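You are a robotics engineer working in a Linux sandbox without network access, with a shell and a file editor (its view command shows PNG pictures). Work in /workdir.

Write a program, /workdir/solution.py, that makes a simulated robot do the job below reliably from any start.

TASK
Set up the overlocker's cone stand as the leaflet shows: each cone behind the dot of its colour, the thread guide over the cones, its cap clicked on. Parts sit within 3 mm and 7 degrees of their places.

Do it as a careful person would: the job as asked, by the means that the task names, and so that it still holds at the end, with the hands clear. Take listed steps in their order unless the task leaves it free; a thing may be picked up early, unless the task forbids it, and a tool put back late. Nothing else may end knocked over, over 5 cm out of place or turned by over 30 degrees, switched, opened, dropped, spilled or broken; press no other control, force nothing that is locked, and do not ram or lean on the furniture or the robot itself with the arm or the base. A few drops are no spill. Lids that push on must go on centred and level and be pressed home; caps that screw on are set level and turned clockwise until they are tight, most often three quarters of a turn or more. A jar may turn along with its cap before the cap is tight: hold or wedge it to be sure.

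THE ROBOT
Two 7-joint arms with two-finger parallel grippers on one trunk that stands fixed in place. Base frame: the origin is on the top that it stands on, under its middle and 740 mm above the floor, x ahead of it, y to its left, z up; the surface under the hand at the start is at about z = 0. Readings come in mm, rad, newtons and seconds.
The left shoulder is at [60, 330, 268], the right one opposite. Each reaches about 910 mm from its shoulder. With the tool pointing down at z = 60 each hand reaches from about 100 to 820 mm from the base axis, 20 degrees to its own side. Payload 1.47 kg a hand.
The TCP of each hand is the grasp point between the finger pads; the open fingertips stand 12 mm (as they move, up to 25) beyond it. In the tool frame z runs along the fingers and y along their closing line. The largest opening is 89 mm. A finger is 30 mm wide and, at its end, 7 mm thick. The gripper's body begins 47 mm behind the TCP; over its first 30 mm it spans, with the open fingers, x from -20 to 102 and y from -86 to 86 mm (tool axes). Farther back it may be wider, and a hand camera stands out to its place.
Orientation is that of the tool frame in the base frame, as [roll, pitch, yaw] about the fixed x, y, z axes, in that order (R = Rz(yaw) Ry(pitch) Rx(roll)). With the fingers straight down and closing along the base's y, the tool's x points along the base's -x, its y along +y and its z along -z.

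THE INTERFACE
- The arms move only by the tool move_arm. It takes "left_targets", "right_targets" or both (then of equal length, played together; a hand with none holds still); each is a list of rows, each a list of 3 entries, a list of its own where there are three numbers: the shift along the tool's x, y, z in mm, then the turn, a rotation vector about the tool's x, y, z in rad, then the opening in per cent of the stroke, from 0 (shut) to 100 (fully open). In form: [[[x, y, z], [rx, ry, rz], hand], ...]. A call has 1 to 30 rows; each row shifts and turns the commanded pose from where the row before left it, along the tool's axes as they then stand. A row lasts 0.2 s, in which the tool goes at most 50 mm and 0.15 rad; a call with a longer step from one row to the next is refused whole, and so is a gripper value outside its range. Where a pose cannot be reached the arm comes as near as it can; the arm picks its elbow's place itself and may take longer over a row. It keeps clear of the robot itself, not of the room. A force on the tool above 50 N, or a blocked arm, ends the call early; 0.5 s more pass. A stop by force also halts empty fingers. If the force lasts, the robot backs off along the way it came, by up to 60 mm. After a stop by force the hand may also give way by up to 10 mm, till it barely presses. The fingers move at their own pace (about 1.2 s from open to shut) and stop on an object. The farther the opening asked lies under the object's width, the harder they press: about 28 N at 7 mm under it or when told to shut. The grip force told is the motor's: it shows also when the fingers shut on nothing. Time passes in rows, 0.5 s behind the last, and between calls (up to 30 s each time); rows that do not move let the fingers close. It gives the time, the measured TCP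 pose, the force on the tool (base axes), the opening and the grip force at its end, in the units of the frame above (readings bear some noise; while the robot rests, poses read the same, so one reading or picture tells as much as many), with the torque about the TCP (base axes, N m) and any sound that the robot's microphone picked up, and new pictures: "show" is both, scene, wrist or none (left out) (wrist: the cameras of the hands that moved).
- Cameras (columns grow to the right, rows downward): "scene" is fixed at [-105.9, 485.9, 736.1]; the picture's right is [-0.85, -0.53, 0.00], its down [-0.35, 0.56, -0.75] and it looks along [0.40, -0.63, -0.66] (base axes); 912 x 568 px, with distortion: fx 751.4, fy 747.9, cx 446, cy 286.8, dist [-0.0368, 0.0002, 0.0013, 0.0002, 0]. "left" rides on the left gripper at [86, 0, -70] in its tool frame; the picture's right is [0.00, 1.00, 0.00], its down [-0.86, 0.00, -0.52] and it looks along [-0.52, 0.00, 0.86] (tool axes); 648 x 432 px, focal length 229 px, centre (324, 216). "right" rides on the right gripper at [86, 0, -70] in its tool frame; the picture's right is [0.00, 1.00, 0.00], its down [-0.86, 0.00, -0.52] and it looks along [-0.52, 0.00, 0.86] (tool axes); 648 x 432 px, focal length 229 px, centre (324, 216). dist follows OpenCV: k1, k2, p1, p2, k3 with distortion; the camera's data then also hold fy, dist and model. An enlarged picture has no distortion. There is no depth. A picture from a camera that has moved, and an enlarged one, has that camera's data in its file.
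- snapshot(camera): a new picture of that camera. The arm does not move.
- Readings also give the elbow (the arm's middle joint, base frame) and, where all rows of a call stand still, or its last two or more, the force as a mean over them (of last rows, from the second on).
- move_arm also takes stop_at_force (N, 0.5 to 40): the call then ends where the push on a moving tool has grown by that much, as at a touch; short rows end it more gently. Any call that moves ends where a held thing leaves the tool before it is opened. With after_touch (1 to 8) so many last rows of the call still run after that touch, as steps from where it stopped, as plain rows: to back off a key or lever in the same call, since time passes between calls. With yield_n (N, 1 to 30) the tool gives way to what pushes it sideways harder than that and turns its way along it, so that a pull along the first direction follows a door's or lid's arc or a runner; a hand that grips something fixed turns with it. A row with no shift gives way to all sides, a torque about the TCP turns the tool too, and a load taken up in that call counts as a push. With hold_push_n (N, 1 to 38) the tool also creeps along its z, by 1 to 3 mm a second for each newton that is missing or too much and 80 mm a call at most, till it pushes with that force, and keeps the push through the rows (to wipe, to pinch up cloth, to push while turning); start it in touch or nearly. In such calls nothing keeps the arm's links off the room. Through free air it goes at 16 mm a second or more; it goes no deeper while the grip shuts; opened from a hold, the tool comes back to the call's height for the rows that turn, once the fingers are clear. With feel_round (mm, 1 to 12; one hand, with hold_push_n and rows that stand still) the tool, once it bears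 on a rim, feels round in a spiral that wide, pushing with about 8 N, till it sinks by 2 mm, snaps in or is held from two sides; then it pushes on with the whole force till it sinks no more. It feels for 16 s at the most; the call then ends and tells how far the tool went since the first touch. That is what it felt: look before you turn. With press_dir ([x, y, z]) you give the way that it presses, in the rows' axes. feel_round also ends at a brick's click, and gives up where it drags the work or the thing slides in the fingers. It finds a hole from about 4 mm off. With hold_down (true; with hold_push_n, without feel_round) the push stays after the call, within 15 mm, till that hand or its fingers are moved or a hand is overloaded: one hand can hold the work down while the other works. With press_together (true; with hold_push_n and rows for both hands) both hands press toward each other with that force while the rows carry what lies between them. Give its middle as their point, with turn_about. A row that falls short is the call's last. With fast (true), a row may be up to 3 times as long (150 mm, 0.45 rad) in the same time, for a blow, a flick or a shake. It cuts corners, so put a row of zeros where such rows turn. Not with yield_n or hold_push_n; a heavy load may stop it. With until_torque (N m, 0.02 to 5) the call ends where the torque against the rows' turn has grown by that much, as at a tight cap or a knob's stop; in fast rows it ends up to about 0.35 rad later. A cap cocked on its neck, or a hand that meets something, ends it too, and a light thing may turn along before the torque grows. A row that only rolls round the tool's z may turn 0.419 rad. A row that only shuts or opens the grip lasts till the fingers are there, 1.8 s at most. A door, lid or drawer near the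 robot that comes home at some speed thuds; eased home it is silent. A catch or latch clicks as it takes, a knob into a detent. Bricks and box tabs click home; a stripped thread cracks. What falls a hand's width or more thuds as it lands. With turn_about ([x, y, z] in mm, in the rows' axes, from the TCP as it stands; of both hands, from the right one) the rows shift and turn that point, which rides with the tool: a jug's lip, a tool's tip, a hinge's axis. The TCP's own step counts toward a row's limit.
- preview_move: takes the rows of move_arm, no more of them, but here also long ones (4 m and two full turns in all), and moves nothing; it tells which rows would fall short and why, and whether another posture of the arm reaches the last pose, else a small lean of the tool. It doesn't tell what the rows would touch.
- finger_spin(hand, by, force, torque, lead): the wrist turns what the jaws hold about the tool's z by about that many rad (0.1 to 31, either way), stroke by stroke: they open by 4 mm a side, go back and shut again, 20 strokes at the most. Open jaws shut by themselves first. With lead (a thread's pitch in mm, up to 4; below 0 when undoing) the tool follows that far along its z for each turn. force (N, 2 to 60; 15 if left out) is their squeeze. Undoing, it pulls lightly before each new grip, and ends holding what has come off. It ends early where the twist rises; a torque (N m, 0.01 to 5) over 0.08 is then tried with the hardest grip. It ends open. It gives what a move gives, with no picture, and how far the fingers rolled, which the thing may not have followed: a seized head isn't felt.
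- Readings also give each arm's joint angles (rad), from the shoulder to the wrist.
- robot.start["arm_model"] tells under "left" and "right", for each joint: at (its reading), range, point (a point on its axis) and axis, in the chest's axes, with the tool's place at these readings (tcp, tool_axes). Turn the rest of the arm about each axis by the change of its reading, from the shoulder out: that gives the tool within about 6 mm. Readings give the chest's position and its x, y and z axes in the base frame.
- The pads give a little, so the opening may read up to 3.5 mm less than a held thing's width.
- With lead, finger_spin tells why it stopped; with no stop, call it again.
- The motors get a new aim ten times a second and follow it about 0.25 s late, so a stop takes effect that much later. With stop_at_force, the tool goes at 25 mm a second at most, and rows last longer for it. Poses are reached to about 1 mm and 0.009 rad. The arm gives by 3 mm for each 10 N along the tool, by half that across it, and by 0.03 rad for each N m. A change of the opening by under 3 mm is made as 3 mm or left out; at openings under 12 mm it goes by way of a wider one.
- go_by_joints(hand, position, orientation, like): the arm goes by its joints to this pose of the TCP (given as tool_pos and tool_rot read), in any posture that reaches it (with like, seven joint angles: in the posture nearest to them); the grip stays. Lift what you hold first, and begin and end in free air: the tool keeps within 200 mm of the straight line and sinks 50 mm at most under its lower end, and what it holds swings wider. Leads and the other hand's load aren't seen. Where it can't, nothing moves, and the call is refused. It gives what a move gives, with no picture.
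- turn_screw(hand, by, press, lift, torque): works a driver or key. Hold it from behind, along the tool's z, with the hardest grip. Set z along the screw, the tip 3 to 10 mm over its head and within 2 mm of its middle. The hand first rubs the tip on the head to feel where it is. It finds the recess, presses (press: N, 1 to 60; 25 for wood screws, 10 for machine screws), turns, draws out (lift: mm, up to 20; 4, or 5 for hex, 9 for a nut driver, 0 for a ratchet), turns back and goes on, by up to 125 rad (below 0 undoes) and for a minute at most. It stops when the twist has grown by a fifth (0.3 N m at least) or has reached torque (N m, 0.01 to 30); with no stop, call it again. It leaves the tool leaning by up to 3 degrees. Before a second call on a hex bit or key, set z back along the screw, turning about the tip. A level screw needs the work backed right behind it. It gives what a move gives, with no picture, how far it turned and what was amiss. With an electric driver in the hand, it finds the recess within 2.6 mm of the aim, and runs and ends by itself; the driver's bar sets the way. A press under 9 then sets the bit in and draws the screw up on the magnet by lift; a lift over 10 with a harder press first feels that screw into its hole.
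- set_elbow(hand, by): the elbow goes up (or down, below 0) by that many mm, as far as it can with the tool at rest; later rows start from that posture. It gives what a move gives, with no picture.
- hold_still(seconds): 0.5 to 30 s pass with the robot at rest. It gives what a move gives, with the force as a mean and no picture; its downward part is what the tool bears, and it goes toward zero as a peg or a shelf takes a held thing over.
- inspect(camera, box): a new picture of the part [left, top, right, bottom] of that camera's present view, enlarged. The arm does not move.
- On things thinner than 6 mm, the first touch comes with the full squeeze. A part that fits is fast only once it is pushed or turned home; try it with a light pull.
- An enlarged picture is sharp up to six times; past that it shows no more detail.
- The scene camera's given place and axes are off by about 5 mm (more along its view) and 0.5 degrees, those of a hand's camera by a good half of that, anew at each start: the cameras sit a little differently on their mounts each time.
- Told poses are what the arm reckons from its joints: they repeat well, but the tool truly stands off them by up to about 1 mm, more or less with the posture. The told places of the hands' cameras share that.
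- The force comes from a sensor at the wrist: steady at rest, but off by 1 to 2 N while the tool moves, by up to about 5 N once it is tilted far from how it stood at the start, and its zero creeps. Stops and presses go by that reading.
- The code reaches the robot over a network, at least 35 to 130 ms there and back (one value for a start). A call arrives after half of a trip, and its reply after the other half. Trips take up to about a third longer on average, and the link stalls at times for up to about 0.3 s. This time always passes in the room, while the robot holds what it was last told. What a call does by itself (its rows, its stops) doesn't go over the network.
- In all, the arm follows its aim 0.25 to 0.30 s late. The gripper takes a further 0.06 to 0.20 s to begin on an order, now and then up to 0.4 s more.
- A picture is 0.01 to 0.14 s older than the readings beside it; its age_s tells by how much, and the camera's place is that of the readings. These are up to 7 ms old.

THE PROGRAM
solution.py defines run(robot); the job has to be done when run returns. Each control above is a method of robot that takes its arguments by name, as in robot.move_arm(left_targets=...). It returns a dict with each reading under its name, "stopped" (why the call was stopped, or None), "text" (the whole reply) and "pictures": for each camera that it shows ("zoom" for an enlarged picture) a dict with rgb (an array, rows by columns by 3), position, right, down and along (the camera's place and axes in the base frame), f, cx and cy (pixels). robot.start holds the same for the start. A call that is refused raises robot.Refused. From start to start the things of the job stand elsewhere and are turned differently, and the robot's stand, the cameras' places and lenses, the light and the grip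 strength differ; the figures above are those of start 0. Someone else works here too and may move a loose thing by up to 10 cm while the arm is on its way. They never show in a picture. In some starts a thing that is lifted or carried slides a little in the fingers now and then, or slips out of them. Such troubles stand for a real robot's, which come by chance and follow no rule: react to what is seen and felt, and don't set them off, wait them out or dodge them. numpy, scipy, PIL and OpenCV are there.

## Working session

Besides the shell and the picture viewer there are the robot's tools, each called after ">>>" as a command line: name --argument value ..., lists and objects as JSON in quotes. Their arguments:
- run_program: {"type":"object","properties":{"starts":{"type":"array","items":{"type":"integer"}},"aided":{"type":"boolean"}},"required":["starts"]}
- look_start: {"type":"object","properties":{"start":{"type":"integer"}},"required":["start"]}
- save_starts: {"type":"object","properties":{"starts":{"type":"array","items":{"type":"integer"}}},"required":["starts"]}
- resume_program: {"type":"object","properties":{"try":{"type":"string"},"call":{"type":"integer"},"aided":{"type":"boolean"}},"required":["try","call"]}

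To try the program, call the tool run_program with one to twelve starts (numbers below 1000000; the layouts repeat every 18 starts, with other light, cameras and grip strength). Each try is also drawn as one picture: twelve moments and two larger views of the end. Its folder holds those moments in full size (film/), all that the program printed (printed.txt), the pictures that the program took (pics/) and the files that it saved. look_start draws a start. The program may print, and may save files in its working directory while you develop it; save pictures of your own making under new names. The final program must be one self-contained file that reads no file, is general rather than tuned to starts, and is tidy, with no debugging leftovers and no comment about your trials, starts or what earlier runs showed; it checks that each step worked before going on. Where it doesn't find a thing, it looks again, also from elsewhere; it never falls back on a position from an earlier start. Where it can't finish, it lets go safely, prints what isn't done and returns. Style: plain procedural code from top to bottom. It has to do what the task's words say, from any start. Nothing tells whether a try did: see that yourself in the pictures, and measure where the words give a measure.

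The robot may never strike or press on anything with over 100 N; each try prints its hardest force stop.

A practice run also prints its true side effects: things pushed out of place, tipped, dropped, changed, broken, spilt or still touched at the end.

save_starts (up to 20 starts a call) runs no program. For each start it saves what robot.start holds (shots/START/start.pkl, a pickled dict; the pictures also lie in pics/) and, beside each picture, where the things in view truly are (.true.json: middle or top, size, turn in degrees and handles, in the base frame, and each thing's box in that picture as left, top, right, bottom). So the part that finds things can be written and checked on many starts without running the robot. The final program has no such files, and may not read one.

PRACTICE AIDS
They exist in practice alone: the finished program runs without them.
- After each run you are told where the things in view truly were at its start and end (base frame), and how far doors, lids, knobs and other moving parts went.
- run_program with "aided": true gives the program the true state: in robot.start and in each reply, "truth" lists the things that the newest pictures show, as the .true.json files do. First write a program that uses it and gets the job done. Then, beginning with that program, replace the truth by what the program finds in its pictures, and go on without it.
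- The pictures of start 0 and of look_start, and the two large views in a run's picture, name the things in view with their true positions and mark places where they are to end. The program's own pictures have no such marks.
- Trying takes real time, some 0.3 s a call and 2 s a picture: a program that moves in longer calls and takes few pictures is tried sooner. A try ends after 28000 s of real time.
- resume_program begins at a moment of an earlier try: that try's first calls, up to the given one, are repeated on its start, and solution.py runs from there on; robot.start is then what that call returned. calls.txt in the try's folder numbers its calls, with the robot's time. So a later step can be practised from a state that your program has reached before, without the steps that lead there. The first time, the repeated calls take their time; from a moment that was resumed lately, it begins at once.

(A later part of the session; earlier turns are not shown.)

```bash
cd /workdir && cat src/c1_fit.py src/c2_find.py
```

```text
# ---------------------------------------------------------------- fitting a shape to pictures

BODIES = {kind: [np.unique(ConvexHull(np.vstack([ring[::1 + len(ring) // 40] for ring in rings])).equations.round(4), axis=0)
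                 for rings, _ in shape] for kind, shape in SHAPES.items()}


def project(view, points):
    """The pixels where points show, and how many pixels make a millimetre there."""
    local = (points - view.camera[:3, 3]) @ view.camera[:3, :3]
    scale = view.f / np.maximum(local[..., 2:], 5)
    return local[..., :2] * scale + view.centre, scale[..., 0]


def sample(image, pixels):
    return cv2.remap(image, pixels.astype(np.float32), None, cv2.INTER_LINEAR)


def blot(mask, pixels):
    cv2.fillConvexPoly(mask, cv2.convexHull(pixels.round().astype(np.int32)), 0)


def view_of(job, hand, reply):
    """A hand camera's picture, with where it was taken from and which of it is clear of the hand."""
    picture = reply['pictures'].get('zoom') or reply['pictures'][hand]
    camera = shift(*picture['position'])
    camera[:3, :3] = np.c_[picture['right'], picture['down'], picture['along']]
    view = SimpleNamespace(hand=hand, camera=camera @ job.mounts[hand], f=picture['f'], rgb=picture['rgb'],
                           centre=np.array([picture['cx'], picture['cy']]) - 0.5, edges={}, tints={},
                           clear=np.pad(np.ones(np.subtract(picture['rgb'].shape[:2], 6), np.float32), 3))
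    half = job.now[hand + '_grip_width'] / 2
    finger = np.vstack([oblong(31, 10, fingertips(2 * half) + 1, 0, half + 4.5),
                        oblong(33, 26, -25, 0, half + 12.5), oblong(33, 26, -60, 0, half + 12.5)])
    knuckle = np.vstack([oblong(38, 24, -12, 0, half + 16), oblong(38, half + 30, -60, 0, half / 2 + 35)])
    palm = np.vstack(block(72, 130, -80, -46, -4))
    for corners in (finger, finger * [1, -1, 1], knuckle, knuckle * [1, -1, 1], palm):
        blot(view.clear, project(view, moved(tool_pose(job, hand), corners))[0])
    return view


def is_behind(eye, points, pose, planes):
    """Which of the points a convex body hides from the eye."""
    heights = moved(inverse(pose), np.vstack([eye, points])) @ planes[:, :3].T + planes[:, 3] + 0.25
    start, end = heights[0], heights[1:]
    crossing = start / (start - end + 1e-9)
    enters = np.where(start > 0, np.where(end > 0, 2, crossing), 0).max(axis=1)
    leaves = np.where((start <= 0) & (end > 0), crossing, 1).min(axis=1)
    return enters < leaves


def in_sight(view, points, items):
    """Which of the points are in the picture and hidden neither by the hand nor by these things."""
    pixels, _ = project(view, points)
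    seen = sample(view.clear, pixels[None])[0] > 0.5
    low, high = pixels[seen].min(axis=0, initial=1e6), pixels[seen].max(axis=0, initial=-1e6)
    for item in items:
        covered, _ = project(view, moved(item.pose, CORNERS[item.kind]))
        if (covered.min(axis=0) < high).all() and (covered.max(axis=0) > low).all():
            for planes in BODIES[item.kind]:
                seen[seen] = ~is_behind(view.camera[:3, 3], points[seen], item.pose, planes)
    return seen


def outline(view, item, others):
    """Points on the edges that a thing shows in a picture, and the pixel directions across these edges."""
    lines = []
    for rings, edges in SHAPES[item.kind]:
        corners = np.vstack(rings)
        pixels, _ = project(view, moved(item.pose, corners))
        lines += [corners[cv2.convexHull(pixels.astype(np.float32), returnPoints=False)[:, 0]]] + edges
    lines = [moved(item.pose, along_edges(line, max(2.5, np.ptp(CORNERS[item.kind]) / 100))) for line in lines]
    starts, ends = np.vstack(lines), np.vstack([np.roll(line, -1, axis=0) for line in lines])
    seen = in_sight(view, (starts + ends) / 2, [item] + others)
    along = unit(project(view, ends[seen])[0] - project(view, starts[seen])[0])
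    return (starts + ends)[seen] / 2, along[:, ::-1] * [1, -1]


def edge_strength(view, blur, pixels, across):
    """How clearly, from 0 to 1, the picture changes in the direction `across` at each row of pixels."""
    blur = round(max(1.0, blur))
    if blur not in view.edges:
        smooth = cv2.GaussianBlur(view.rgb + np.float32(12), (0, 0), blur)
        level = cv2.GaussianBlur(smooth, (0, 0), 2 * blur)
        red, green, blue = np.moveaxis((cv2.Sobel(smooth, -1, 1, 0) + 1j * cv2.Sobel(smooth, -1, 0, 1)) / level, 2, 0)
        squares = (0.3 * blur) ** 2 * ((red + green + blue) ** 2 / 9 + 2 * (red - green) ** 2 + 2 * (blue - green) ** 2)
        view.edges[blur] = np.dstack([squares.real, squares.imag]).astype(np.float32)
    doubled = np.c_[across[:, 0] ** 2 - across[:, 1] ** 2, 2 * across[:, 0] * across[:, 1]]
    step = np.sqrt(np.maximum(0, np.einsum('ijk,ik->ij', sample(view.edges[blur], pixels), doubled)))
    return step / (step + 0.1)


def match_edges(view, item, others, reach):
    """Pairs the thing's outline with the nearest edges of the picture, up to `reach` mm away.

    Gives the points, the normals of the planes through the eye that they should lie in, and the
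    weights of these pairs; None where the thing is out of sight.
    """
    points, across = outline(view, item, others)
    if len(points) < 8:
        return None
    pixels, scale = project(view, points)
    steps = np.linspace(-1, 1, 25)
    probes = pixels[:, None] + across[:, None] * (np.maximum(reach * scale, 1.5)[:, None] * steps)[..., None]
    strength = edge_strength(view, np.median(scale) * reach / 7, probes, across)
    peaks = (strength >= np.roll(strength, 1, axis=1)) & (strength >= np.roll(strength, -1, axis=1))
    merit = (strength * peaks * np.exp(-steps ** 2))[:, 1:-1]
    found = probes[np.arange(len(points)), merit.argmax(axis=1) + 1]
    normals = np.c_[across, -np.sum(across * (found - view.centre), axis=1) / view.f] @ view.camera[:3, :3].T
    return SimpleNamespace(view=view, points=points, normals=normals, weights=merit.max(axis=1),
                           noise=np.maximum(reach / 4, 0.5 / scale))


def misfit(match, motion):
    """The weighted gaps between matched edges once the thing has moved; wild ones count for little."""
    gaps = np.sum((moved(motion, match.points) - match.view.camera[:3, 3]) * match.normals, axis=1) / match.noise
    return match.weights * gaps / np.sqrt(1 + gaps ** 2 / 2) * np.sqrt(min(1, 60 / len(gaps)))


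def change_in(frame, change):
    """The motion in the base frame for a shift and a turn in this frame's axes."""
    return frame @ shift(*change[:3]) @ turn(*change[3:]) @ inverse(frame)


def scan(views, item, others, frame, span):
    """Shifts the thing, by up to `span` along the frame's axes, to where its outline meets most edges."""
    step = max(1.2, max(span) / (8 if min(span) else 12))
    grid = np.stack(np.meshgrid(*[step * np.arange(-(size // step), size // step + 1) for size in span]), axis=-1)
    shifts = grid.reshape(-1, 3) @ frame[:3, :3].T
    score = -0.03 * np.linalg.norm(shifts, axis=1) / max(span)
    for view in views:
        points, across = outline(view, item, others)
        if len(points) >= 8:
            few = slice(None, None, 1 + len(points) // 200)
            pixels, scale = project(view, points[few, None] + shifts)
            score += edge_strength(view, 0.5 * step * np.median(scale), pixels, across[few]).mean(axis=0)
    item.pose = shift(*shifts[score.argmax()]) @ item.pose


def fit(views, item, others, frame, slack, span=None):
    """Moves the thing so that its outline lies on the pictures' edges. Returns how well it does, 0 to 1.

    `slack` tells how far off the thing's pose is likely to be, as shifts along and turns about the
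    axes of `frame`; `span` asks for a wider search first.
    """
    guess = item.pose
    if span:
        scan(views, item, others, frame, span)
    frame = item.pose @ inverse(guess) @ frame
    start, slack, amounts = item.pose, np.array(slack, float), np.zeros(6)
    for reach in (4, 2.5, 2.5, 1.5, 1.0, 0.7):
        matches = [match for view in views for match in [match_edges(view, item, others, reach)] if match]
        if not matches:
            return 0.0
        undo = start @ inverse(item.pose)

        def residuals(amounts):
            motion = change_in(frame, amounts * slack) @ undo
            return np.concatenate([misfit(match, motion) for match in matches] + [amounts])

        amounts = least_squares(residuals, amounts, method='lm', max_nfev=40).x
        item.pose = change_in(frame, amounts * slack) @ start
    return np.concatenate([match.weights for match in matches]).mean()


def calibrate(job, hand, views):
    """Works out how a camera really sits on its mount, from its pictures of the plate from all round."""
    for span in (18, 5):
        sights = []
        for view in views:
            seen = thing('plate', job.plate.pose)
            if fit([view], seen, [], seen.pose, (5, 5, 10, 0.01, 0.01, 0.01), (span, span, span)) > 0.33:
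                sights.append((match_edges(view, seen, [], 1.5), inverse(seen.pose)))

        def poses(amounts):
            return (change_in(np.eye(4), amounts[:6] * (4, 4, 10, 0.006, 0.006, 0.006)),
                    change_in(job.plate.pose, amounts[6:] * (8, 8, 0, 0, 0, 0.03)) @ job.plate.pose)

        def residuals(amounts):
            mount, pose = poses(amounts)
            return np.concatenate([misfit(match, match.view.camera @ inverse(match.view.camera @ mount) @ pose @ undo)
                                   for match, undo in sights] + [amounts])

        mount, job.plate.pose = poses(least_squares(residuals, np.zeros(12)).x)
        job.mounts[hand] = job.mounts[hand] @ mount
        for view in views:
            view.camera = view.camera @ mount


# ---------------------------------------------------------------- finding things by their colour

CELL = 3.0                                  # the table is searched in squares of this size

# The lowest and the highest redness, blueness and brightness of each tint, against white.
TINTS = {
    'white': ((-0.13, -0.07, -0.65), (0.07, 0.18, 9)),
    'steel': ((-0.14, -0.07, -1.4), (0.1, 0.25, 9)),
    'dark': ((-0.14, -0.11, -9), (0.14, 0.3, -0.55)),
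    'olive': ((-0.45, -0.26, -9), (-0.15, 0, -0.1)),
    'table': ((0.01, -0.35, -9), (0.2, -0.06, 9)),
    'wood': ((0.12, -0.55, -9), (0.33, -0.18, 9)),
    'orange': ((0.27, -9, -9), (0.8, -0.3, 9)),
    'red': ((0.85, -0.3, -9), (9, 9, 9)),
    'blue': ((-0.7, 0.45, -9), (0.2, 9, 9)),
    'green': ((-9, -9, -9), (-0.6, 0, 9)),
    'yellow': ((0, -9, -9), (0.31, -0.8, 9)),
}
TINT_OF = {'mat': 'olive', 'plate': 'white', 'rack': 'wood', 'low block': 'wood', 'tall block': 'wood',
           'pin': 'steel', 'felt': 'dark', 'holder': 'orange', 'thick mast': 'steel',
           'thin mast': 'steel', 'guide': 'white', 'cap': 'dark'}

# By how much a thing may be tipped over when it is at rest.
RESTS = {'pin': [1.571], 'holder': [0, 1.692, np.pi], 'cone': [0, 1.669], 'thick mast': [1.556],
         'thin mast': [1.524], 'cap': [0, 1.571, np.pi]}


def log_colours(rgb):
    """Redness, blueness and brightness, such that a change of light only adds a constant."""
    red, green, blue = np.moveaxis(np.log(rgb + np.float32(4)), -1, 0)
    return np.stack([red - green, blue - green, green], axis=-1)


def balance(job, hand, views):
    """Learns what white looks like in one camera: as the lightest patches that are not burnt out."""
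    pixels = np.vstack([view.rgb[:len(view.rgb) // 2].reshape(-1, 3) for view in views])
    pixels = pixels[pixels.max(axis=1) < 250]
    lightness = pixels.min(axis=1)
    job.whites[hand] = np.median(log_colours(pixels[lightness >= np.percentile(lightness, 97)]), axis=0)
    for view in views:
        view.tints = {}


def tinted(job, view, tint):
    """1 where the picture has this tint. Steel also has to stand out from what it lies on."""
    if tint not in view.tints:
        colours = log_colours(cv2.GaussianBlur(view.rgb, (0, 0), 0.7))
        mask = cv2.inRange(colours - job.whites[view.hand], *np.array(TINTS[tint], float)) > 0
        if tint == 'steel':
            background = log_colours(cv2.medianBlur(view.rgb, 1 + 2 * int(view.f / 12)))
            mask &= np.linalg.norm((colours - background) * [1, 1, 0.8], axis=2) > 0.1
        view.tints[tint] = np.packbits(mask)
    return np.unpackbits(view.tints[tint], count=view.clear.size).reshape(view.clear.shape).astype(np.float32)


def ground(job, points):
    """The height of the table, or of the mat or the plate, under these points."""
    heights = np.zeros(points.shape[:-1])
    for item in job.built:
        if item.kind in ('mat', 'plate'):
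            (low, high), _ = SHAPES[item.kind][0]
            level = moved(inverse(item.pose), points)[..., :2]
            inside = ((level > low[2, :2]) & (level < low[0, :2])).all(axis=-1)
            heights[inside] = np.maximum(heights[inside], item.pose[2, 3] + high[0, 2])
    return heights


def ground_grid(job, low, high):
    """Points all over the ground between two corners."""
    x, y = np.meshgrid(np.arange(low[0], high[0], CELL), np.arange(low[1], high[1], CELL))
    grid = np.dstack([x, y, np.zeros_like(x)])
    grid[..., 2] = ground(job, grid)
    return grid


def votes(job, views, grid, tint, heights, known=()):
    """For each point of the grid, the share of the pictures that show the tint at all these heights over it."""
    total, weight = np.zeros((2, *grid.shape[:2]), np.float32)
    for view in views:
        clear = view.clear.copy()
        for item in known:
            for rings, _ in SHAPES[item.kind][item.kind in ('mat', 'plate'):]:
                blot(clear, project(view, moved(item.pose, np.vstack(rings)))[0])
        spots = [project(view, grid + [0, 0, height]) for height in heights]
        seen = np.min([sample(clear, pixels) for pixels, _ in spots], axis=0) * spots[0][1] ** 2
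        total += seen * np.min([sample(tinted(job, view, tint), pixels) for pixels, _ in spots], axis=0)
        weight += seen
    return total / (weight + 0.02)


def is_open_table(job, point):
    return (cv2.pointPolygonTest(job.table, point[:2], False) > 0
            and all(np.linalg.norm(point[:2] - foot) > 75 for foot in FEET.values())
            and np.linalg.norm(job.clutter[:, :2] - point[:2], axis=1).min(initial=99) > 15)


def resting(kind, tip):
    """The pose of a thing that rests tipped over by this angle, with its main body over the origin."""
    pose = turn(y=tip) @ shift(*-np.vstack(SHAPES[kind][0][0]).mean(axis=0))
    return shift(z=-moved(pose, CORNERS[kind])[:, 2].min()) @ pose


def is_round(kind, pose):
    """Whether a thing in this pose looks the same however it is turned about the vertical."""
    return len(SHAPES[kind][0][0][0]) > 4 and bool(abs(pose[2, 2]) > 0.8)


def hunches(job, views, grid, kind, tint, tip, count):
    """The poses in which a thing's footprint best covers patches of its tint on the table."""
    rest = resting(kind, tip)
    bodies = [moved(rest, np.vstack(rings)) for rings, _ in SHAPES[kind]]
    size, height = np.linalg.norm(np.vstack(bodies)[:, :2], axis=1).max(), bodies[0][:, 2].max()
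    heights = [0.2 * height, 0.85 * height] if height > 30 else [0.8 * height]
    shares = votes(job, views, grid, tint, heights, job.things + job.built)
    half = int(size / CELL) + 5
    yaws, flips = ([0], [0]) if is_round(kind, rest) else (np.arange(0, np.pi, min(0.26, 8 / size)), [0, np.pi])
    if kind in COMES_IN.values():
        yaws = [heading(job.plate.pose)]        # the wooden stands lie square with the plate
    best, best_yaw = np.zeros((2, *shares.shape), np.float32)
    for yaw in yaws:
        free = np.ones((2 * half + 1, 2 * half + 1), np.float32)
        for body in bodies:
            blot(free, moved(turn(z=yaw), body)[:, :2] / CELL + half)
        footprint, margin = 1 - free, free - cv2.erode(free, np.ones((7, 7)))
        kernel = footprint / footprint.sum() - margin / margin.sum()
        score = cv2.filter2D(shares, -1, kernel, borderType=cv2.BORDER_CONSTANT)
        best_yaw[score > best], best = yaw, np.maximum(best, score)
    peaks = np.argwhere((best == cv2.dilate(best, np.ones((11, 11)))) & (best > 0.12))
    peaks = [tuple(peak) for peak in peaks if is_open_table(job, grid[tuple(peak)])]
    return [shift(*grid[peak]) @ turn(z=best_yaw[peak] + flip) @ rest
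            for peak in sorted(peaks, key=lambda peak: -best[peak])[:count] for flip in flips]


def homes(job, kind):
    """Where a kind of part stands in its wooden stand."""
    spots = [shift(0, y) for y in RACK] if kind == 'pin' else [shift(z=REST * (kind == 'guide'))]
    return [item.pose @ spot for item in job.built if item.kind == COMES_IN.get(kind) for spot in spots]


def beside(job, item):
    """Everything that is known but this thing, and but the mat, which hides nothing."""
    return [other for other in job.things + job.built if other is not item and other.kind != 'mat']


def inner_points(item):
    corners = moved(item.pose, np.vstack([along_edges(ring, 20)[::1 + len(ring) // 10]
                                          for ring in SHAPES[item.kind][0][0]]))
    return np.vstack([middle(item) + share * (corners - middle(item)) for share in (0.5, 0.8)])


def best_views(job, views, item):
    """The few pictures that show a good part of a thing largest."""
    points = inner_points(item)
    shares = np.array([in_sight(view, points, beside(job, item)).mean() for view in views])
    merits = shares * (shares > 0.3) * [project(view, middle(item))[1] for view in views]
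    return [views[index] for index in np.argsort(merits)[::-1][:4] if merits[index] > 0.3 * merits.max()]


def fill(job, views, item):
    """How much of a thing shows its tint, 0 to 1; 1 where the pictures show too little of it to tell."""
    points = inner_points(item)
    shown = [sample(tinted(job, view, item.colour or TINT_OF[item.kind]), project(view, points)[0][None])[0]
             [in_sight(view, points, beside(job, item))] for view in views]
    shown = np.concatenate(shown + [[]])
    return shown.mean() if len(shown) > 0.6 * len(points) else 1.0


def land(job, item):
    """Moves a thing up or down till it rests on what is under it. Returns by how much."""
    points = moved(item.pose, SKINS[item.kind])
    lift = -points[:, 2].min()
    for other in job.things + job.built:
        corners = moved(other.pose, CORNERS[other.kind])
        if (corners.min(axis=0) < points.max(axis=0))[:2].all() and (corners.max(axis=0) > points.min(axis=0))[:2].all():
            for planes in BODIES[other.kind]:
                x, y, z = other.pose[:3, :3] @ planes[:, :3].T
                outside = moved(inverse(other.pose), points) @ planes[:, :3].T + planes[:, 3] + 3 * np.hypot(x, y)
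                upward = z > -0.01
                ways_out = -outside / np.where(upward, np.maximum(z, 0.01), z)
                top, bottom = ways_out[:, upward].min(axis=1), ways_out[:, ~upward].max(axis=1)
                lift = top[(top > bottom) & (bottom < 15)].max(initial=lift)
    item.pose = shift(z=lift) @ item.pose
    return abs(lift)


def settle(job, views, item, span, lies_free, tilted=False):
    """Fits a thing at about the lean that it is thought to have. One that lies free must rest on something."""
    spin, others = 0.1 * (not is_round(item.kind, item.pose)), beside(job, item)
    slack = (3, 3, 4, 0.15, 0.15, spin) if tilted else (3, 3, 0.4, 0.008, 0.008, spin)
    item.score = fit(views, item, others, shift(*middle(item)), slack, (span, span, 0))
    lift = land(job, item) if lies_free else 0
    if 1 < lift < 30:
        slack = (3, 3, 0.4, 0.01 + 0.03 * tilted, 0.01 + 0.03 * tilted, spin)
        item.score = fit(views, item, others, shift(*middle(item)), slack, (2 + lift, 2 + lift, 0))
        lift = land(job, item)
    item.score *= lift < 3.5


def unsettle(job, views, item, guess):
    """Tries whether a thing leans on something instead, from several tilts; it takes a clearly better fit."""
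    centre, to_beat = shift(*middle(thing(item.kind, guess))), item.score + 0.03
    size = 0.35 if item.kind in STANDS_ALONE else 0.15
    for tilt in [(0, 0, 0), *disc(size, 0)[::8]]:
        trial = thing(item.kind, centre @ turn(*tilt) @ inverse(centre) @ guess)
        settle(job, views, trial, 10, True, True)
        if trial.score > to_beat:
            item.pose, item.score, to_beat = trial.pose, trial.score, trial.score
        if trial.score > 0.58:
            break


def overlap(item, other):
    return np.linalg.norm(middle(item) - middle(other)) < (25 if item.kind == other.kind else 10)


def find(job, views, grid, kind, colour=None, wanted=1, places=()):
    """Up to `wanted` things of one kind that the pictures show and that are not known yet.

    They are looked for at the given places, and, until enough are found, all over the grid.
    """
    known = [item for item in job.things + job.built if (item.kind in HANDLING) == (kind in HANDLING)]
    found = []
    for anywhere in (False, True):
        poses = places if not anywhere else [
            pose for tip in RESTS.get(kind, [0])
            for pose in hunches(job, views, grid, kind, colour or TINT_OF[kind], tip, wanted + 3)]
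        trials = [thing(kind, pose, colour) for pose in poses]
        shown = [(item, best_views(job, views, item)) for item in trials]
        lie_free = anywhere and kind in HANDLING
        for item, near in shown:
            settle(job, near, item, 12, lie_free)
        for (item, near), guess in zip(shown, poses):
            if lie_free and near and not any(other.score > 0.52 and overlap(item, other) for other in trials):
                unsettle(job, near, item, guess)
        for item, near in shown:
            item.score *= 0.7 ** sum(overlap(item, other) and item.pose[:3, 2] @ other.pose[:3, 2] > 0.85
                                     for other in job.refuted)
            item.score *= 1 if TINT_OF.get(kind) == 'steel' else np.sqrt(fill(job, near, item))
        for item in sorted(trials, key=lambda item: -item.score):
            if item.score > (0.3 if kind in HANDLING else 0.12) and not any(overlap(item, other) for other in known + found):
                found.append(item)
        if len(found) >= wanted:
            break
    return found[:wanted]
```

```bash
cd /workdir && cat src/c3_look.py src/d_plan.py
```

```text
# ---------------------------------------------------------------- looking

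REACH = (-150, -1000), (800, 1000)          # the corners of the area that is searched
OVERVIEW = {'right': (-1.25, -0.35, 0.55), 'left': (-0.75, 0.15)}       # bearings to look from
PARTS = ([('cone', colour, 1) for colour in COLOURS]
         + [(kind, None, count) for kind, count in (('holder', 4), ('guide', 1), ('felt', 4), ('thick mast', 1),
                                                    ('thin mast', 1), ('pin', 4), ('cap', 1))])


def look(job, hand):
    return view_of(job, hand, job.robot.snapshot(camera=hand))


def look_thoroughly(job, hand):
    """A picture, and enlargements of the part of it that lies ahead of the fingers."""
    boxes = [[30, 20, 354, 236], [294, 20, 618, 236]]
    return [look(job, hand)] + [view_of(job, hand, job.robot.inspect(camera=hand, box=box)) for box in boxes]


def look_closely(job, hand, points, margin):
    """An enlarged picture of these points, with a margin in mm around them."""
    wide = job.lenses[hand]
    wide.camera = tool_pose(job, hand) @ wide.on_tool @ job.mounts[hand]
    pixels, scale = project(wide, points)
    low, high = (pixels - margin * scale[:, None]).min(axis=0), (pixels + margin * scale[:, None]).max(axis=0)
    frame = np.array(wide.rgb.shape[1::-1])
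    half = frame / 2 * np.clip(((high - low) / frame).max(), 1 / 6, 1)
    centre = np.clip((low + high) / 2, half, frame - half)
    box = [int(edge) for edge in (*(centre - half), *(centre + half))]
    return view_of(job, hand, job.robot.inspect(camera=hand, box=box))


def head(item):
    """Points on as much of a part as a close look takes in."""
    points = SKINS[item.kind]
    top = [0, 0, HANDLING[item.kind].height]
    reach = {'guide': 62, 'thick mast': 70, 'thin mast': 70}.get(item.kind, 999) if lean(item.pose) < 0.5 else 999
    return moved(item.pose, points[np.linalg.norm(points - top, axis=1) < reach])


def overview(job, variant):
    """Pictures of the whole table from high up; each variant takes them from other places."""
    views = []
    for hand, angles in OVERVIEW.items():
        for angle in angles:
            twist = np.pi + (0, 1.3, -1.3)[variant % 3]
            pose = around(hand, angle + 0.2 * (variant % 2), 380, max(340, job.tallest + 90), twist)
            job.opening[hand] = STROKE
            travel(job, hand, pose, False)
            set_fingers(job, hand, STROKE)
            views += look_thoroughly(job, hand) if variant else [look(job, hand)]
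    return views


def round_the_plate(job, hand):
    """Pictures of the plate from two heights and from all sides."""
    spot = min((job.plate.pose @ shift(0, y) for y in (-76, -38, 0, 38, 76)), key=lambda pose: abs(radius(hand, pose) - 400))
    views = []
    for z, twist in ((240, 0.6), (190, 0.6), (190, 2.2), (240, np.pi), (190, -2.2), (190, -0.6), (240, -1.5)):
        pose = around(hand, bearing(hand, spot), radius(hand, spot), spot[2, 3] + z, twist)
        if posture(hand, pose, False):
            travel(job, hand, pose, False)
            views.append(look(job, hand))
    line(job, hand, shift(z=60) @ job.aim[hand])
    return views


def table_in(job, views):
    """The outline of the table top."""
    grid = ground_grid(job, *REACH)
    wood = votes(job, views, grid, 'table', [0]) + votes(job, views, grid, 'olive', [0]) > 0.6
    _, patches, sizes, _ = cv2.connectedComponentsWithStats(cv2.erode(wood.astype(np.uint8), np.ones((7, 7))))
    top = np.vstack([grid[patches == 1 + sizes[1:, cv2.CC_STAT_AREA].argmax()],
                     moved(job.mat.pose, CORNERS['mat'] * [1.6, 1.2, 0])])
    return cv2.convexHull(top[:, :2].astype(np.float32))


def leaflet_in(job, views):
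    """Points on the leaflet: the paper that leans away behind the mat."""
    grid = ground_grid(job, *REACH)
    paper = cv2.blur(votes(job, views, grid, 'white', [15]), (5, 5)) > 0.5
    points = grid[::4, ::4][cv2.morphologyEx(paper.astype(np.uint8), cv2.MORPH_CLOSE, np.ones((15, 15)))[::4, ::4] > 0]
    x, y, _ = moved(inverse(job.plate.pose), points).T
    behind = (x > 230) & (np.abs(y) < 330)
    points[:, 2] = np.clip(2 * (x - x[behind].min(initial=300)) + 20, 0, 250)
    return points[behind & (x < 420)]


def dots_in(job, views):
    """The colours of the plate's dots, in the order of the pins."""
    hues = {'red': (1, 0.17), 'blue': (-0.3, 0.9), 'green': (-0.9, -0.4), 'yellow': (0.17, -1)}
    seen = []
    for y in SLOTS:
        points = moved(job.plate.pose, disc(3, PLATE, DOT, y)[::5])
        seen.append(sum((sample(log_colours(view.rgb) - job.whites[view.hand], project(view, points)[0][None])
                         [0, in_sight(view, points, []), :2]).sum(axis=0) for view in views))
    return max(permutations(COLOURS), key=lambda order: sum(unit(hue) @ hues[name] for hue, name in zip(seen, order)))


def take_note(job, views, low, high):
    """Brings the list of loose parts up to date with these pictures, between two corners of the table."""
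    for item in job.things:
        inside = (middle(item)[:2] > low).all() and (middle(item)[:2] < high).all()
        if inside and TINT_OF.get(item.kind) != 'steel' and fill(job, views, item) < 0.4:
            forget(job, item)
    grid = ground_grid(job, low, high)
    for kind, colour, count in PARTS:
        wanted = count - sum((item.kind, item.colour) == (kind, colour) for item in job.things + job.built)
        if wanted > 0:
            places = homes(job, kind) + [job.seat] * (job.wanted == (kind, colour))
            job.things += find(job, views, grid, kind, colour, wanted, places)
    take_stock(job)


def find_stands(job, views):
    """Finds the wooden stands that parts come in. The guide hides its rests, so they are found by way of it."""
    corners = moved(job.mat.pose, CORNERS['mat'])
    grid = ground_grid(job, corners.min(axis=0), corners.max(axis=0))
    for kind in ('rack', 'tall block', 'low block'):
        job.built += find(job, views, grid, kind)
    places = hunches(job, views, grid + [0, 0, REST], 'guide', 'white', 0, 3)
    job.built += [thing('rests', shift(z=-REST) @ guide.pose) for guide in find(job, views, grid, 'guide', places=places)]


def get_bearings(job):
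    """Finds the fixed things, calibrates both hand cameras on the plate, and finds the parts."""
    for hand in SHOULDERS:
        job.lenses[hand] = view_of(job, hand, job.robot.start)
        job.lenses[hand].on_tool = inverse(tool_pose(job, hand)) @ job.lenses[hand].camera
    views, job.table = [], np.float32(oblong(*np.ptp(REACH, axis=0), 0, *np.mean(REACH, axis=0))[:, :2])
    for variant in range(3):
        views += overview(job, variant)
        own = [view for view in views if view.hand == 'right']
        balance(job, 'right', own)
        job.built = []
        for kind in ('mat', 'plate'):
            job.built += find(job, own, ground_grid(job, *REACH), kind)
        if len(job.built) == 2:
            break
    else:
        raise Mishap('the mat and the base plate are not to be seen')
    job.mat, job.plate = job.built
    for hand in ('left', 'right'):
        views += round_the_plate(job, hand)
        own = [view for view in views if view.hand == hand]
        calibrate(job, hand, own)
        balance(job, hand, own)
    settle(job, best_views(job, views, job.mat), job.mat, 15, False)
    job.table, job.clutter, job.dots = table_in(job, views), leaflet_in(job, views), dots_in(job, views)
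    find_stands(job, views)
    take_note(job, views, *REACH)


def survey(job, variant):
    take_note(job, overview(job, variant), *REACH)


def look_around(job, hand):
    """Searches the table under the hand from three sides."""
    spot, views = job.aim[hand], []
    set_fingers(job, hand, STROKE)
    for twist in (sideways(job, hand), np.pi, -sideways(job, hand)):
        pose = around(hand, bearing(hand, spot), np.clip(radius(hand, spot), 300, 520), max(260, job.tallest + 80), twist)
        travel(job, hand, pose, False)
        views += look_thoroughly(job, hand)
    take_note(job, views, spot[:2, 3] - 400, spot[:2, 3] + 400)


def look_again(job, plan):
    """Checks from above that the things around a part are as they were. Returns whether the part is."""
    spot = middle(plan.item)
    take_note(job, [look(job, plan.hand)], spot[:2] - 200, spot[:2] + 200)
    for item in like_things(job):
        if np.linalg.norm(middle(item) - spot) < 10:
            item.pose, plan.item = plan.item.pose, item
            return True
    return False


def measure_loose(job, hand, item):
    """Measures a loose part from close by. Returns whether it is there; if not, it is forgotten."""
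    forget(job, item)
    expected = thing(item.kind, item.pose)
    views = [look_closely(job, hand, head(item), 18)]
    lies_free = item.kind in STANDS_ALONE or item.kind == 'guide' or lean(item.pose) > 0.9
    settle(job, views, item, 15, lies_free)
    if not lies_free:
        item.score = fit(views, item, beside(job, item), item.pose @ shift(z=10), (0.5, 0.5, 0.2, 0.02, 0.02, 0.05))
    elif item.score < 0.62:
        unsettle(job, views, item, expected.pose)
    if item.kind in STANDS_ALONE:
        item.score *= np.sqrt(fill(job, views, item))
    if lies_free and (item.score < 0.55 or item.kind == 'cap'):
        grid = ground_grid(job, middle(expected)[:2] - 120, middle(expected)[:2] + 120)
        for other in find(job, views, grid, item.kind, item.colour):
            if other.score > item.score + 0.03:
                item.pose, item.score = other.pose, other.score
    if item.score > 0.42:
        job.things.append(item)
    else:
        job.refuted.append(expected)
    take_stock(job)
    return item.score > 0.42


def measure_grip(job, plan, jolted=False):
    """Measures how the held part lies in the fingers, where it may have slid, or swung after a jolt."""
    tool, kind = tool_pose(job, plan.hand), plan.item.kind
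    squeezed = job.now[plan.hand + '_grip_width'] / 54 if kind == 'felt' else 1
    start, pads = tool @ np.diag([1, squeezed, 1, 1]) @ inverse(plan.grip), tool @ shift(z=15)
    held = thing(kind, start)
    views = [look_closely(job, plan.hand, head(held) if kind == 'guide' else moved(start, SKINS[kind]), 14)]
    in_line = plan.grip[2, 2] < -0.98
    held.score = fit(views, held, [], pads, (1, 0.3, 4, 0.004, 0.025, 0.004) if in_line else (3, 0.3, 3, 0.01, 0.08, 0.01),
                     (1.2 if in_line else 6, 0, 12))
    for angle in (0, 0.2, -0.2, 0.45, -0.45) if held.score < 0.55 and (jolted or not in_line) else ():
        trial = thing(kind, change_in(pads, (0, 0, 0, 0, angle, 0)) @ start)
        trial.score = fit(views, trial, [], pads, (3, 0.3, 3, 0.01, 0.1, 0.01), (18, 0, 14)) - 0.1
        held = max(held, trial, key=lambda option: option.score)
    if held.score > 0.36:
        plan.grip = plan.grip @ inverse(tool) @ start @ inverse(held.pose) @ tool


def measure_seat(job, plan, slot):
    """Measures what the held part is to go on, as its hand sees it from where it is."""
    hand, kind = plan.hand, plan.item.kind
    held = thing(kind, tool_pose(job, hand) @ inverse(plan.grip))
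    seat = seat_of(job, kind, slot)
    mouth = moved(seat, disc(18, HANDLING[kind].depth))
    base = job.fitted.get((RESTS_ON[kind], slot))
    if RESTS_ON[kind] in ('plate', 'pin'):
        mark = disc(42, PLATE, -8, SLOTS[slot]) if kind == 'cone' else disc(4, PLATE, DOT, SLOTS[slot])
        points = mouth if kind == 'thick mast' else np.vstack([mouth, moved(job.plate.pose, mark)])
        views = [look_closely(job, hand, points, 12)]
        before = job.plate.pose
        fit(views, job.plate, beside(job, job.plate) + [held], seat, (2, 2, 0.1, 0, 0, 0.002), (5, 5, 0))
        for item in job.fitted.values():
            item.pose = job.plate.pose @ inverse(before) @ item.pose
        play, span = 0.2, None
    else:
        views = [look_closely(job, hand, np.vstack([mouth, mouth - [0, 0, 35]]), 14)]
        play, span = 1.5, (4, 4, 0) if kind == 'cap' else (7, 7, 0)
    if base:
        base.score = fit(views, base, beside(job, base) + [held], base.pose @ shift(z=10),
                         (play, play, 0.1, 0.015, 0.015, 0.01), span)
    job.seat = seat_of(job, kind, slot)


def sits(job, hand, placed):
    """Whether a part that was let go shows in its place; its pose is then the measured one."""
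    play = 8 if placed.kind == 'guide' else 3
    if placed.kind == 'guide':
        placed.pose = change_in(placed.pose, SAG) @ placed.pose
    seat = middle(placed)
    views = [look_closely(job, hand, head(placed), 10 + play)]
    placed.score = fit(views, placed, beside(job, placed), placed.pose, (play / 4, play / 4, 0.2, 0.015, 0.015, 0.01),
                       (play, play, 0))
    if placed.kind == 'guide':
        foot = seat_of(job, 'thick mast', 0)
        x, y, z = moved(inverse(foot), placed.pose[:3, 3])
        job.fitted['thin mast', 0].pose = foot @ turn(-y / z, x / z) @ shift(z=FOOT['thin mast'])
    return placed.score > 0.38 and np.linalg.norm(middle(placed) - seat) < play + 1


# ---------------------------------------------------------------- choosing how to take and place a part

COLUMN = np.vstack([disc(1, z) for z in range(0, 331, 30)])


def take_stock(job):
    """Gathers the points that the hands keep clear of."""
    job.skins = [(item, moved(item.pose, SKINS[item.kind])) for item in job.things + job.built if item.kind != 'mat']
    job.tallest = max([points[:, 2].max() for _, points in job.skins] + [150.0])


def obstacles(job, hand, pose, without):
    """The points of everything near a pose, and those of what the robot stands on."""
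    points = np.vstack([points for item, points in job.skins if item is not without] + [job.clutter])
    sizes = {'left': 125, 'right': 125, 'trunk': 75, hand: 62}
    bases = np.vstack([COLUMN * [size, size, 1] + [*FEET[name], 0] for name, size in sizes.items()])
    return [group[np.linalg.norm(group[:, :2] - pose[:2, 3], axis=1) < 300] for group in (points, bases)]


def hand_clearances(tool, opening, tip, points):
    """The gaps between the points and the hand's pieces, each taken with all that lies behind it."""
    half = opening / 2
    # lowest x, highest x, half width in y, front z
    pieces = np.array([[-15, 15, half + 8, tip], [-15, 15, half + 15, tip - 8], [-18, 18, half + 28, -15],
                       [-18, 18, half + 44, -35], [-37, 102, 50, -47], [-56, 102, 55, -82]]).T[:, :, None]
    x, y, z = moved(inverse(tool), points).T
    outside = np.maximum([np.maximum(pieces[0] - x, x - pieces[1]), np.abs(y) - pieces[2], z - pieces[3]], 0)
    return np.linalg.norm(outside, axis=0).min(axis=1, initial=100)


def grips(item, askew):
    """Poses of the tool in a part's frame. The hand is in line with the part, or askew about the closing line."""
    handling, upright = HANDLING[item.kind], lean(item.pose) < 0.9
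    over = shift(z=handling.height) @ turn(x=np.pi)
    frames = [over] if lean(item.pose) > 2.3 else [np.eye(4)] + [turn(z=np.pi)] * (handling.sides == 1)
    if upright:
        pitches = (0,) if not askew else (0.3, 0.55, 0.8) if item.kind in STANDS_ALONE else ()
    else:
        pitches = (0.55, 0.8, 1.05, 1.3, 1.57, 1.85, 2.1) if askew else ()
    for pitch in pitches:
        # The fingertips reach past the part's axis, but their corners stay off the ground both
        # while it lies and while it stands.
        beyond = 9 if upright else min(9, handling.girth / 2 - 1.2 - 15 * abs(np.cos(pitch)))
        height = max(2, handling.tips - 2 * pitch if upright else handling.waist) + 15 * np.sin(pitch)
        for sign in (1, -1) if pitch else (0,):
            for frame in frames:
                yield (frame @ shift(-sign * beyond, 0, height) @ turn(y=sign * pitch) @ DOWN
                       @ shift(z=-fingertips(handling.width)))


def hang_of(grip):
    return max(25.0, np.linalg.norm(grip[:3, 3]))


def is_off_the_ground(job, tool, opening, tip):
    corners = moved(tool, np.vstack([oblong(30, 14, tip), oblong(30, opening + 15, tip - 0.5),
                                     oblong(143, 100, -45, 32.5), oblong(162, 110, -80, 23)]))
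    return (corners[:, 2] > ground(job, corners) - 0.5).all()


def stances(job, hand, kind, pose, grip, without=None):
    """The best way in each of the arm's two postures to hold a part that is at this pose."""
    handling = HANDLING[kind]
    points, bases = obstacles(job, hand, pose, without)
    off_axis = np.linalg.norm(moved(inverse(pose), points)[:, :2], axis=1) > handling.width / 2 + 6
    around_it = np.vstack([points[off_axis | (lean(pose) > 0.9)], bases])
    tall = points[points[:, 2] > 60]
    tip = fingertips(handling.width)
    # A round part that lies is taken with the closing line about level.
    first = np.arctan2(pose[2, 1], pose[2, 0]) if not handling.sides and abs(pose[2, 2]) < 0.8 else 0
    best = {}
    for spin in first + np.linspace(0, 2 * np.pi, handling.sides or 36, endpoint=False):
        tool = pose @ turn(z=spin) @ grip
        if tool[2, 2] > -0.4 or abs(tool[2, 1]) > 0.55:
            continue
        arms = [(flipped, arm, high) for flipped in (False, True) if (arm := posture(hand, tool, flipped))
                and (high := posture(hand, raised(job, tool, hang_of(grip)), flipped))]
        for opening in (handling.wide, handling.narrow) if arms else ():
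            gaps = hand_clearances(tool, opening, tip, around_it)
            if gaps.min() > (4 if opening == handling.wide else 1) and is_off_the_ground(job, tool, opening, tip):
                break
        else:
            continue
        for flipped, arm, high in arms:
            joints = arm.wrist - np.outer([0, 70, 140], arm.forearm)
            room = np.r_[gaps, np.linalg.norm(tall[:, None] - joints, axis=2).min(initial=arm.wrist[2]) - 55]
            roll = arm.angles[6]
            cost = (np.sum(12 / room) + 6 * (opening == handling.narrow) + flipped * (1 + 7 * (radius(hand, tool) > 280))
                    + (max(0, 270 - radius(OTHER[hand], tool)) / 20) ** 2
                    + (max(0, high.span - 560) / 20) ** 2 + (max(0, 200 - arm.span) / 12) ** 2
                    + (3 * max(0, abs(roll) - 2.2)) ** 2 + 0.2 * abs(roll - job.now[hand + '_joint angles'][6])
                    + 20 * (np.pi - lean(tool)) ** 2 + 40 * abs(tool[2, 1]) * (lean(pose) > 0.9))
            cost += 50 * sum((hand, flipped) == arm_barred and apart(tool, barred) < 25
                             and np.abs(tool - barred)[:3, :3].max() < 0.4 for arm_barred, barred in job.barred)
            if room.min() > 1 and (flipped not in best or cost < best[flipped].cost):
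                best[flipped] = SimpleNamespace(cost=cost, tool=tool, spin=spin, flipped=flipped, opening=opening)
    return best


def stands_up(kind, grip):
    """Whether a part can be stood on the mat in this grip."""
    return kind in STANDS_ALONE and grip[2, 2] < -0.45


def clear_places(job, plan, rests, seat):
    """Poses on the mat that have room for a part in one of these ways to rest, the handiest first."""
    length, width, top = CORNERS['mat'].max(axis=0) - [38, 38, 0]
    spots = moved(job.mat.pose, [[x, y, top] for x in np.linspace(-length, length, 7) for y in np.linspace(-width, width, 25)])
    taken = KDTree(np.vstack([points[:, :2] for item, points in job.skins if item is not plan.item]))
    detour = sum(np.linalg.norm(spots[:, :2] - pose[:2, 3], axis=1) for pose in (plan.item.pose, seat))
    spots = spots[np.argsort(detour / 20 - np.minimum(taken.query(spots[:, :2])[0], 70))]
    for pose in [shift(*spot) @ rest for spot in [*spots[:12], *spots[12::3]] for rest in rests]:
        points = moved(pose, SKINS[plan.item.kind][::3])
        if taken.query(points[:, :2])[0].min() > 12 and np.ptp(ground(job, points)) < 1:
            put = stances(job, plan.hand, plan.item.kind, pose, plan.grip, plan.item).get(plan.take.flipped)
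            if put:
                yield pose, put


def rests_in(kind, grip):
    """The ways in which a part can be put on the mat in this grip."""
    if stands_up(kind, grip):
        return [np.eye(4)]
    tips = [0] if kind == 'guide' else [tip for tip in RESTS.get(kind, []) if 1 < tip < 2]
    return [turn(z=yaw) @ resting(kind, tip) for tip in tips for yaw in np.arange(8) * np.pi / 4]


def stopover(job, plan, seat):
    """A clear place on the mat to set a part down, from where it can go on; None if there is none."""
    options = []
    for pose, put in clear_places(job, plan, rests_in(plan.item.kind, plan.grip), seat):
        onward = plan_part(job, [thing(plan.item.kind, pose)], seat, plan.stops - 1)
        if onward:
            options.append((put.cost + onward.cost, pose))
        if len(options) == 4:
            break
    return min(options, key=lambda option: option[0], default=(0, None))[1]


def ways(job, items, seat, askew):
    """All ways to take one of these like things, each with the stance at the seat if it gets there."""
    plans, puts = [], {}
    for item in items:
        kind = item.kind
        for hand in SHOULDERS:
            for grip in grips(item, askew):
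                for take in stances(job, hand, kind, item.pose, grip, item).values():
                    key = hand, grip.tobytes()
                    if key not in puts and not (askew and kind in STANDS_ALONE):
                        puts[key] = stances(job, hand, kind, seat @ shift(z=HANDLING[kind].short), grip, item)
                    put = puts.get(key, {}).get(take.flipped)
                    stops = 0 if put else 1 if stands_up(kind, grip) or kind not in STANDS_ALONE else 2
                    # What lies close to an arm reaches only the near seats, so it goes first.
                    cost = (take.cost + (put.cost if put else 70 * stops) + 6 * (job.at_work != {hand})
                            + 5 * (take.flipped != is_flipped(job, hand)) - 0.3 * max(0, 260 - radius(hand, item.pose)))
                    if put or askew or kind in STANDS_ALONE or kind == 'guide':
                        plans.append(SimpleNamespace(cost=cost, item=item, hand=hand, grip=grip, take=take, put=put,
                                                     stops=stops))
    return plans


def plan_part(job, items, seat, stops=2):
    """The cheapest plan to bring one of these like things to the seat with at most so many stops, or None.

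    The wrist cannot turn over with a load. A thing that cannot be taken in a way that reaches the
    seat gets a plan with no `put` but a `stop`: a better place, where it is set down first.
    """
    plans = ways(job, items, seat, False)
    if not any(plan.cost < 60 for plan in plans) and (stops or items and items[0].kind not in STANDS_ALONE):
        plans += ways(job, items, seat, True)
    for plan in sorted(plans, key=lambda plan: plan.cost):
        plan.stop = stopover(job, plan, seat) if 0 < plan.stops <= stops else None
        if plan.put or plan.stop is not None:
            return plan
    return None
```

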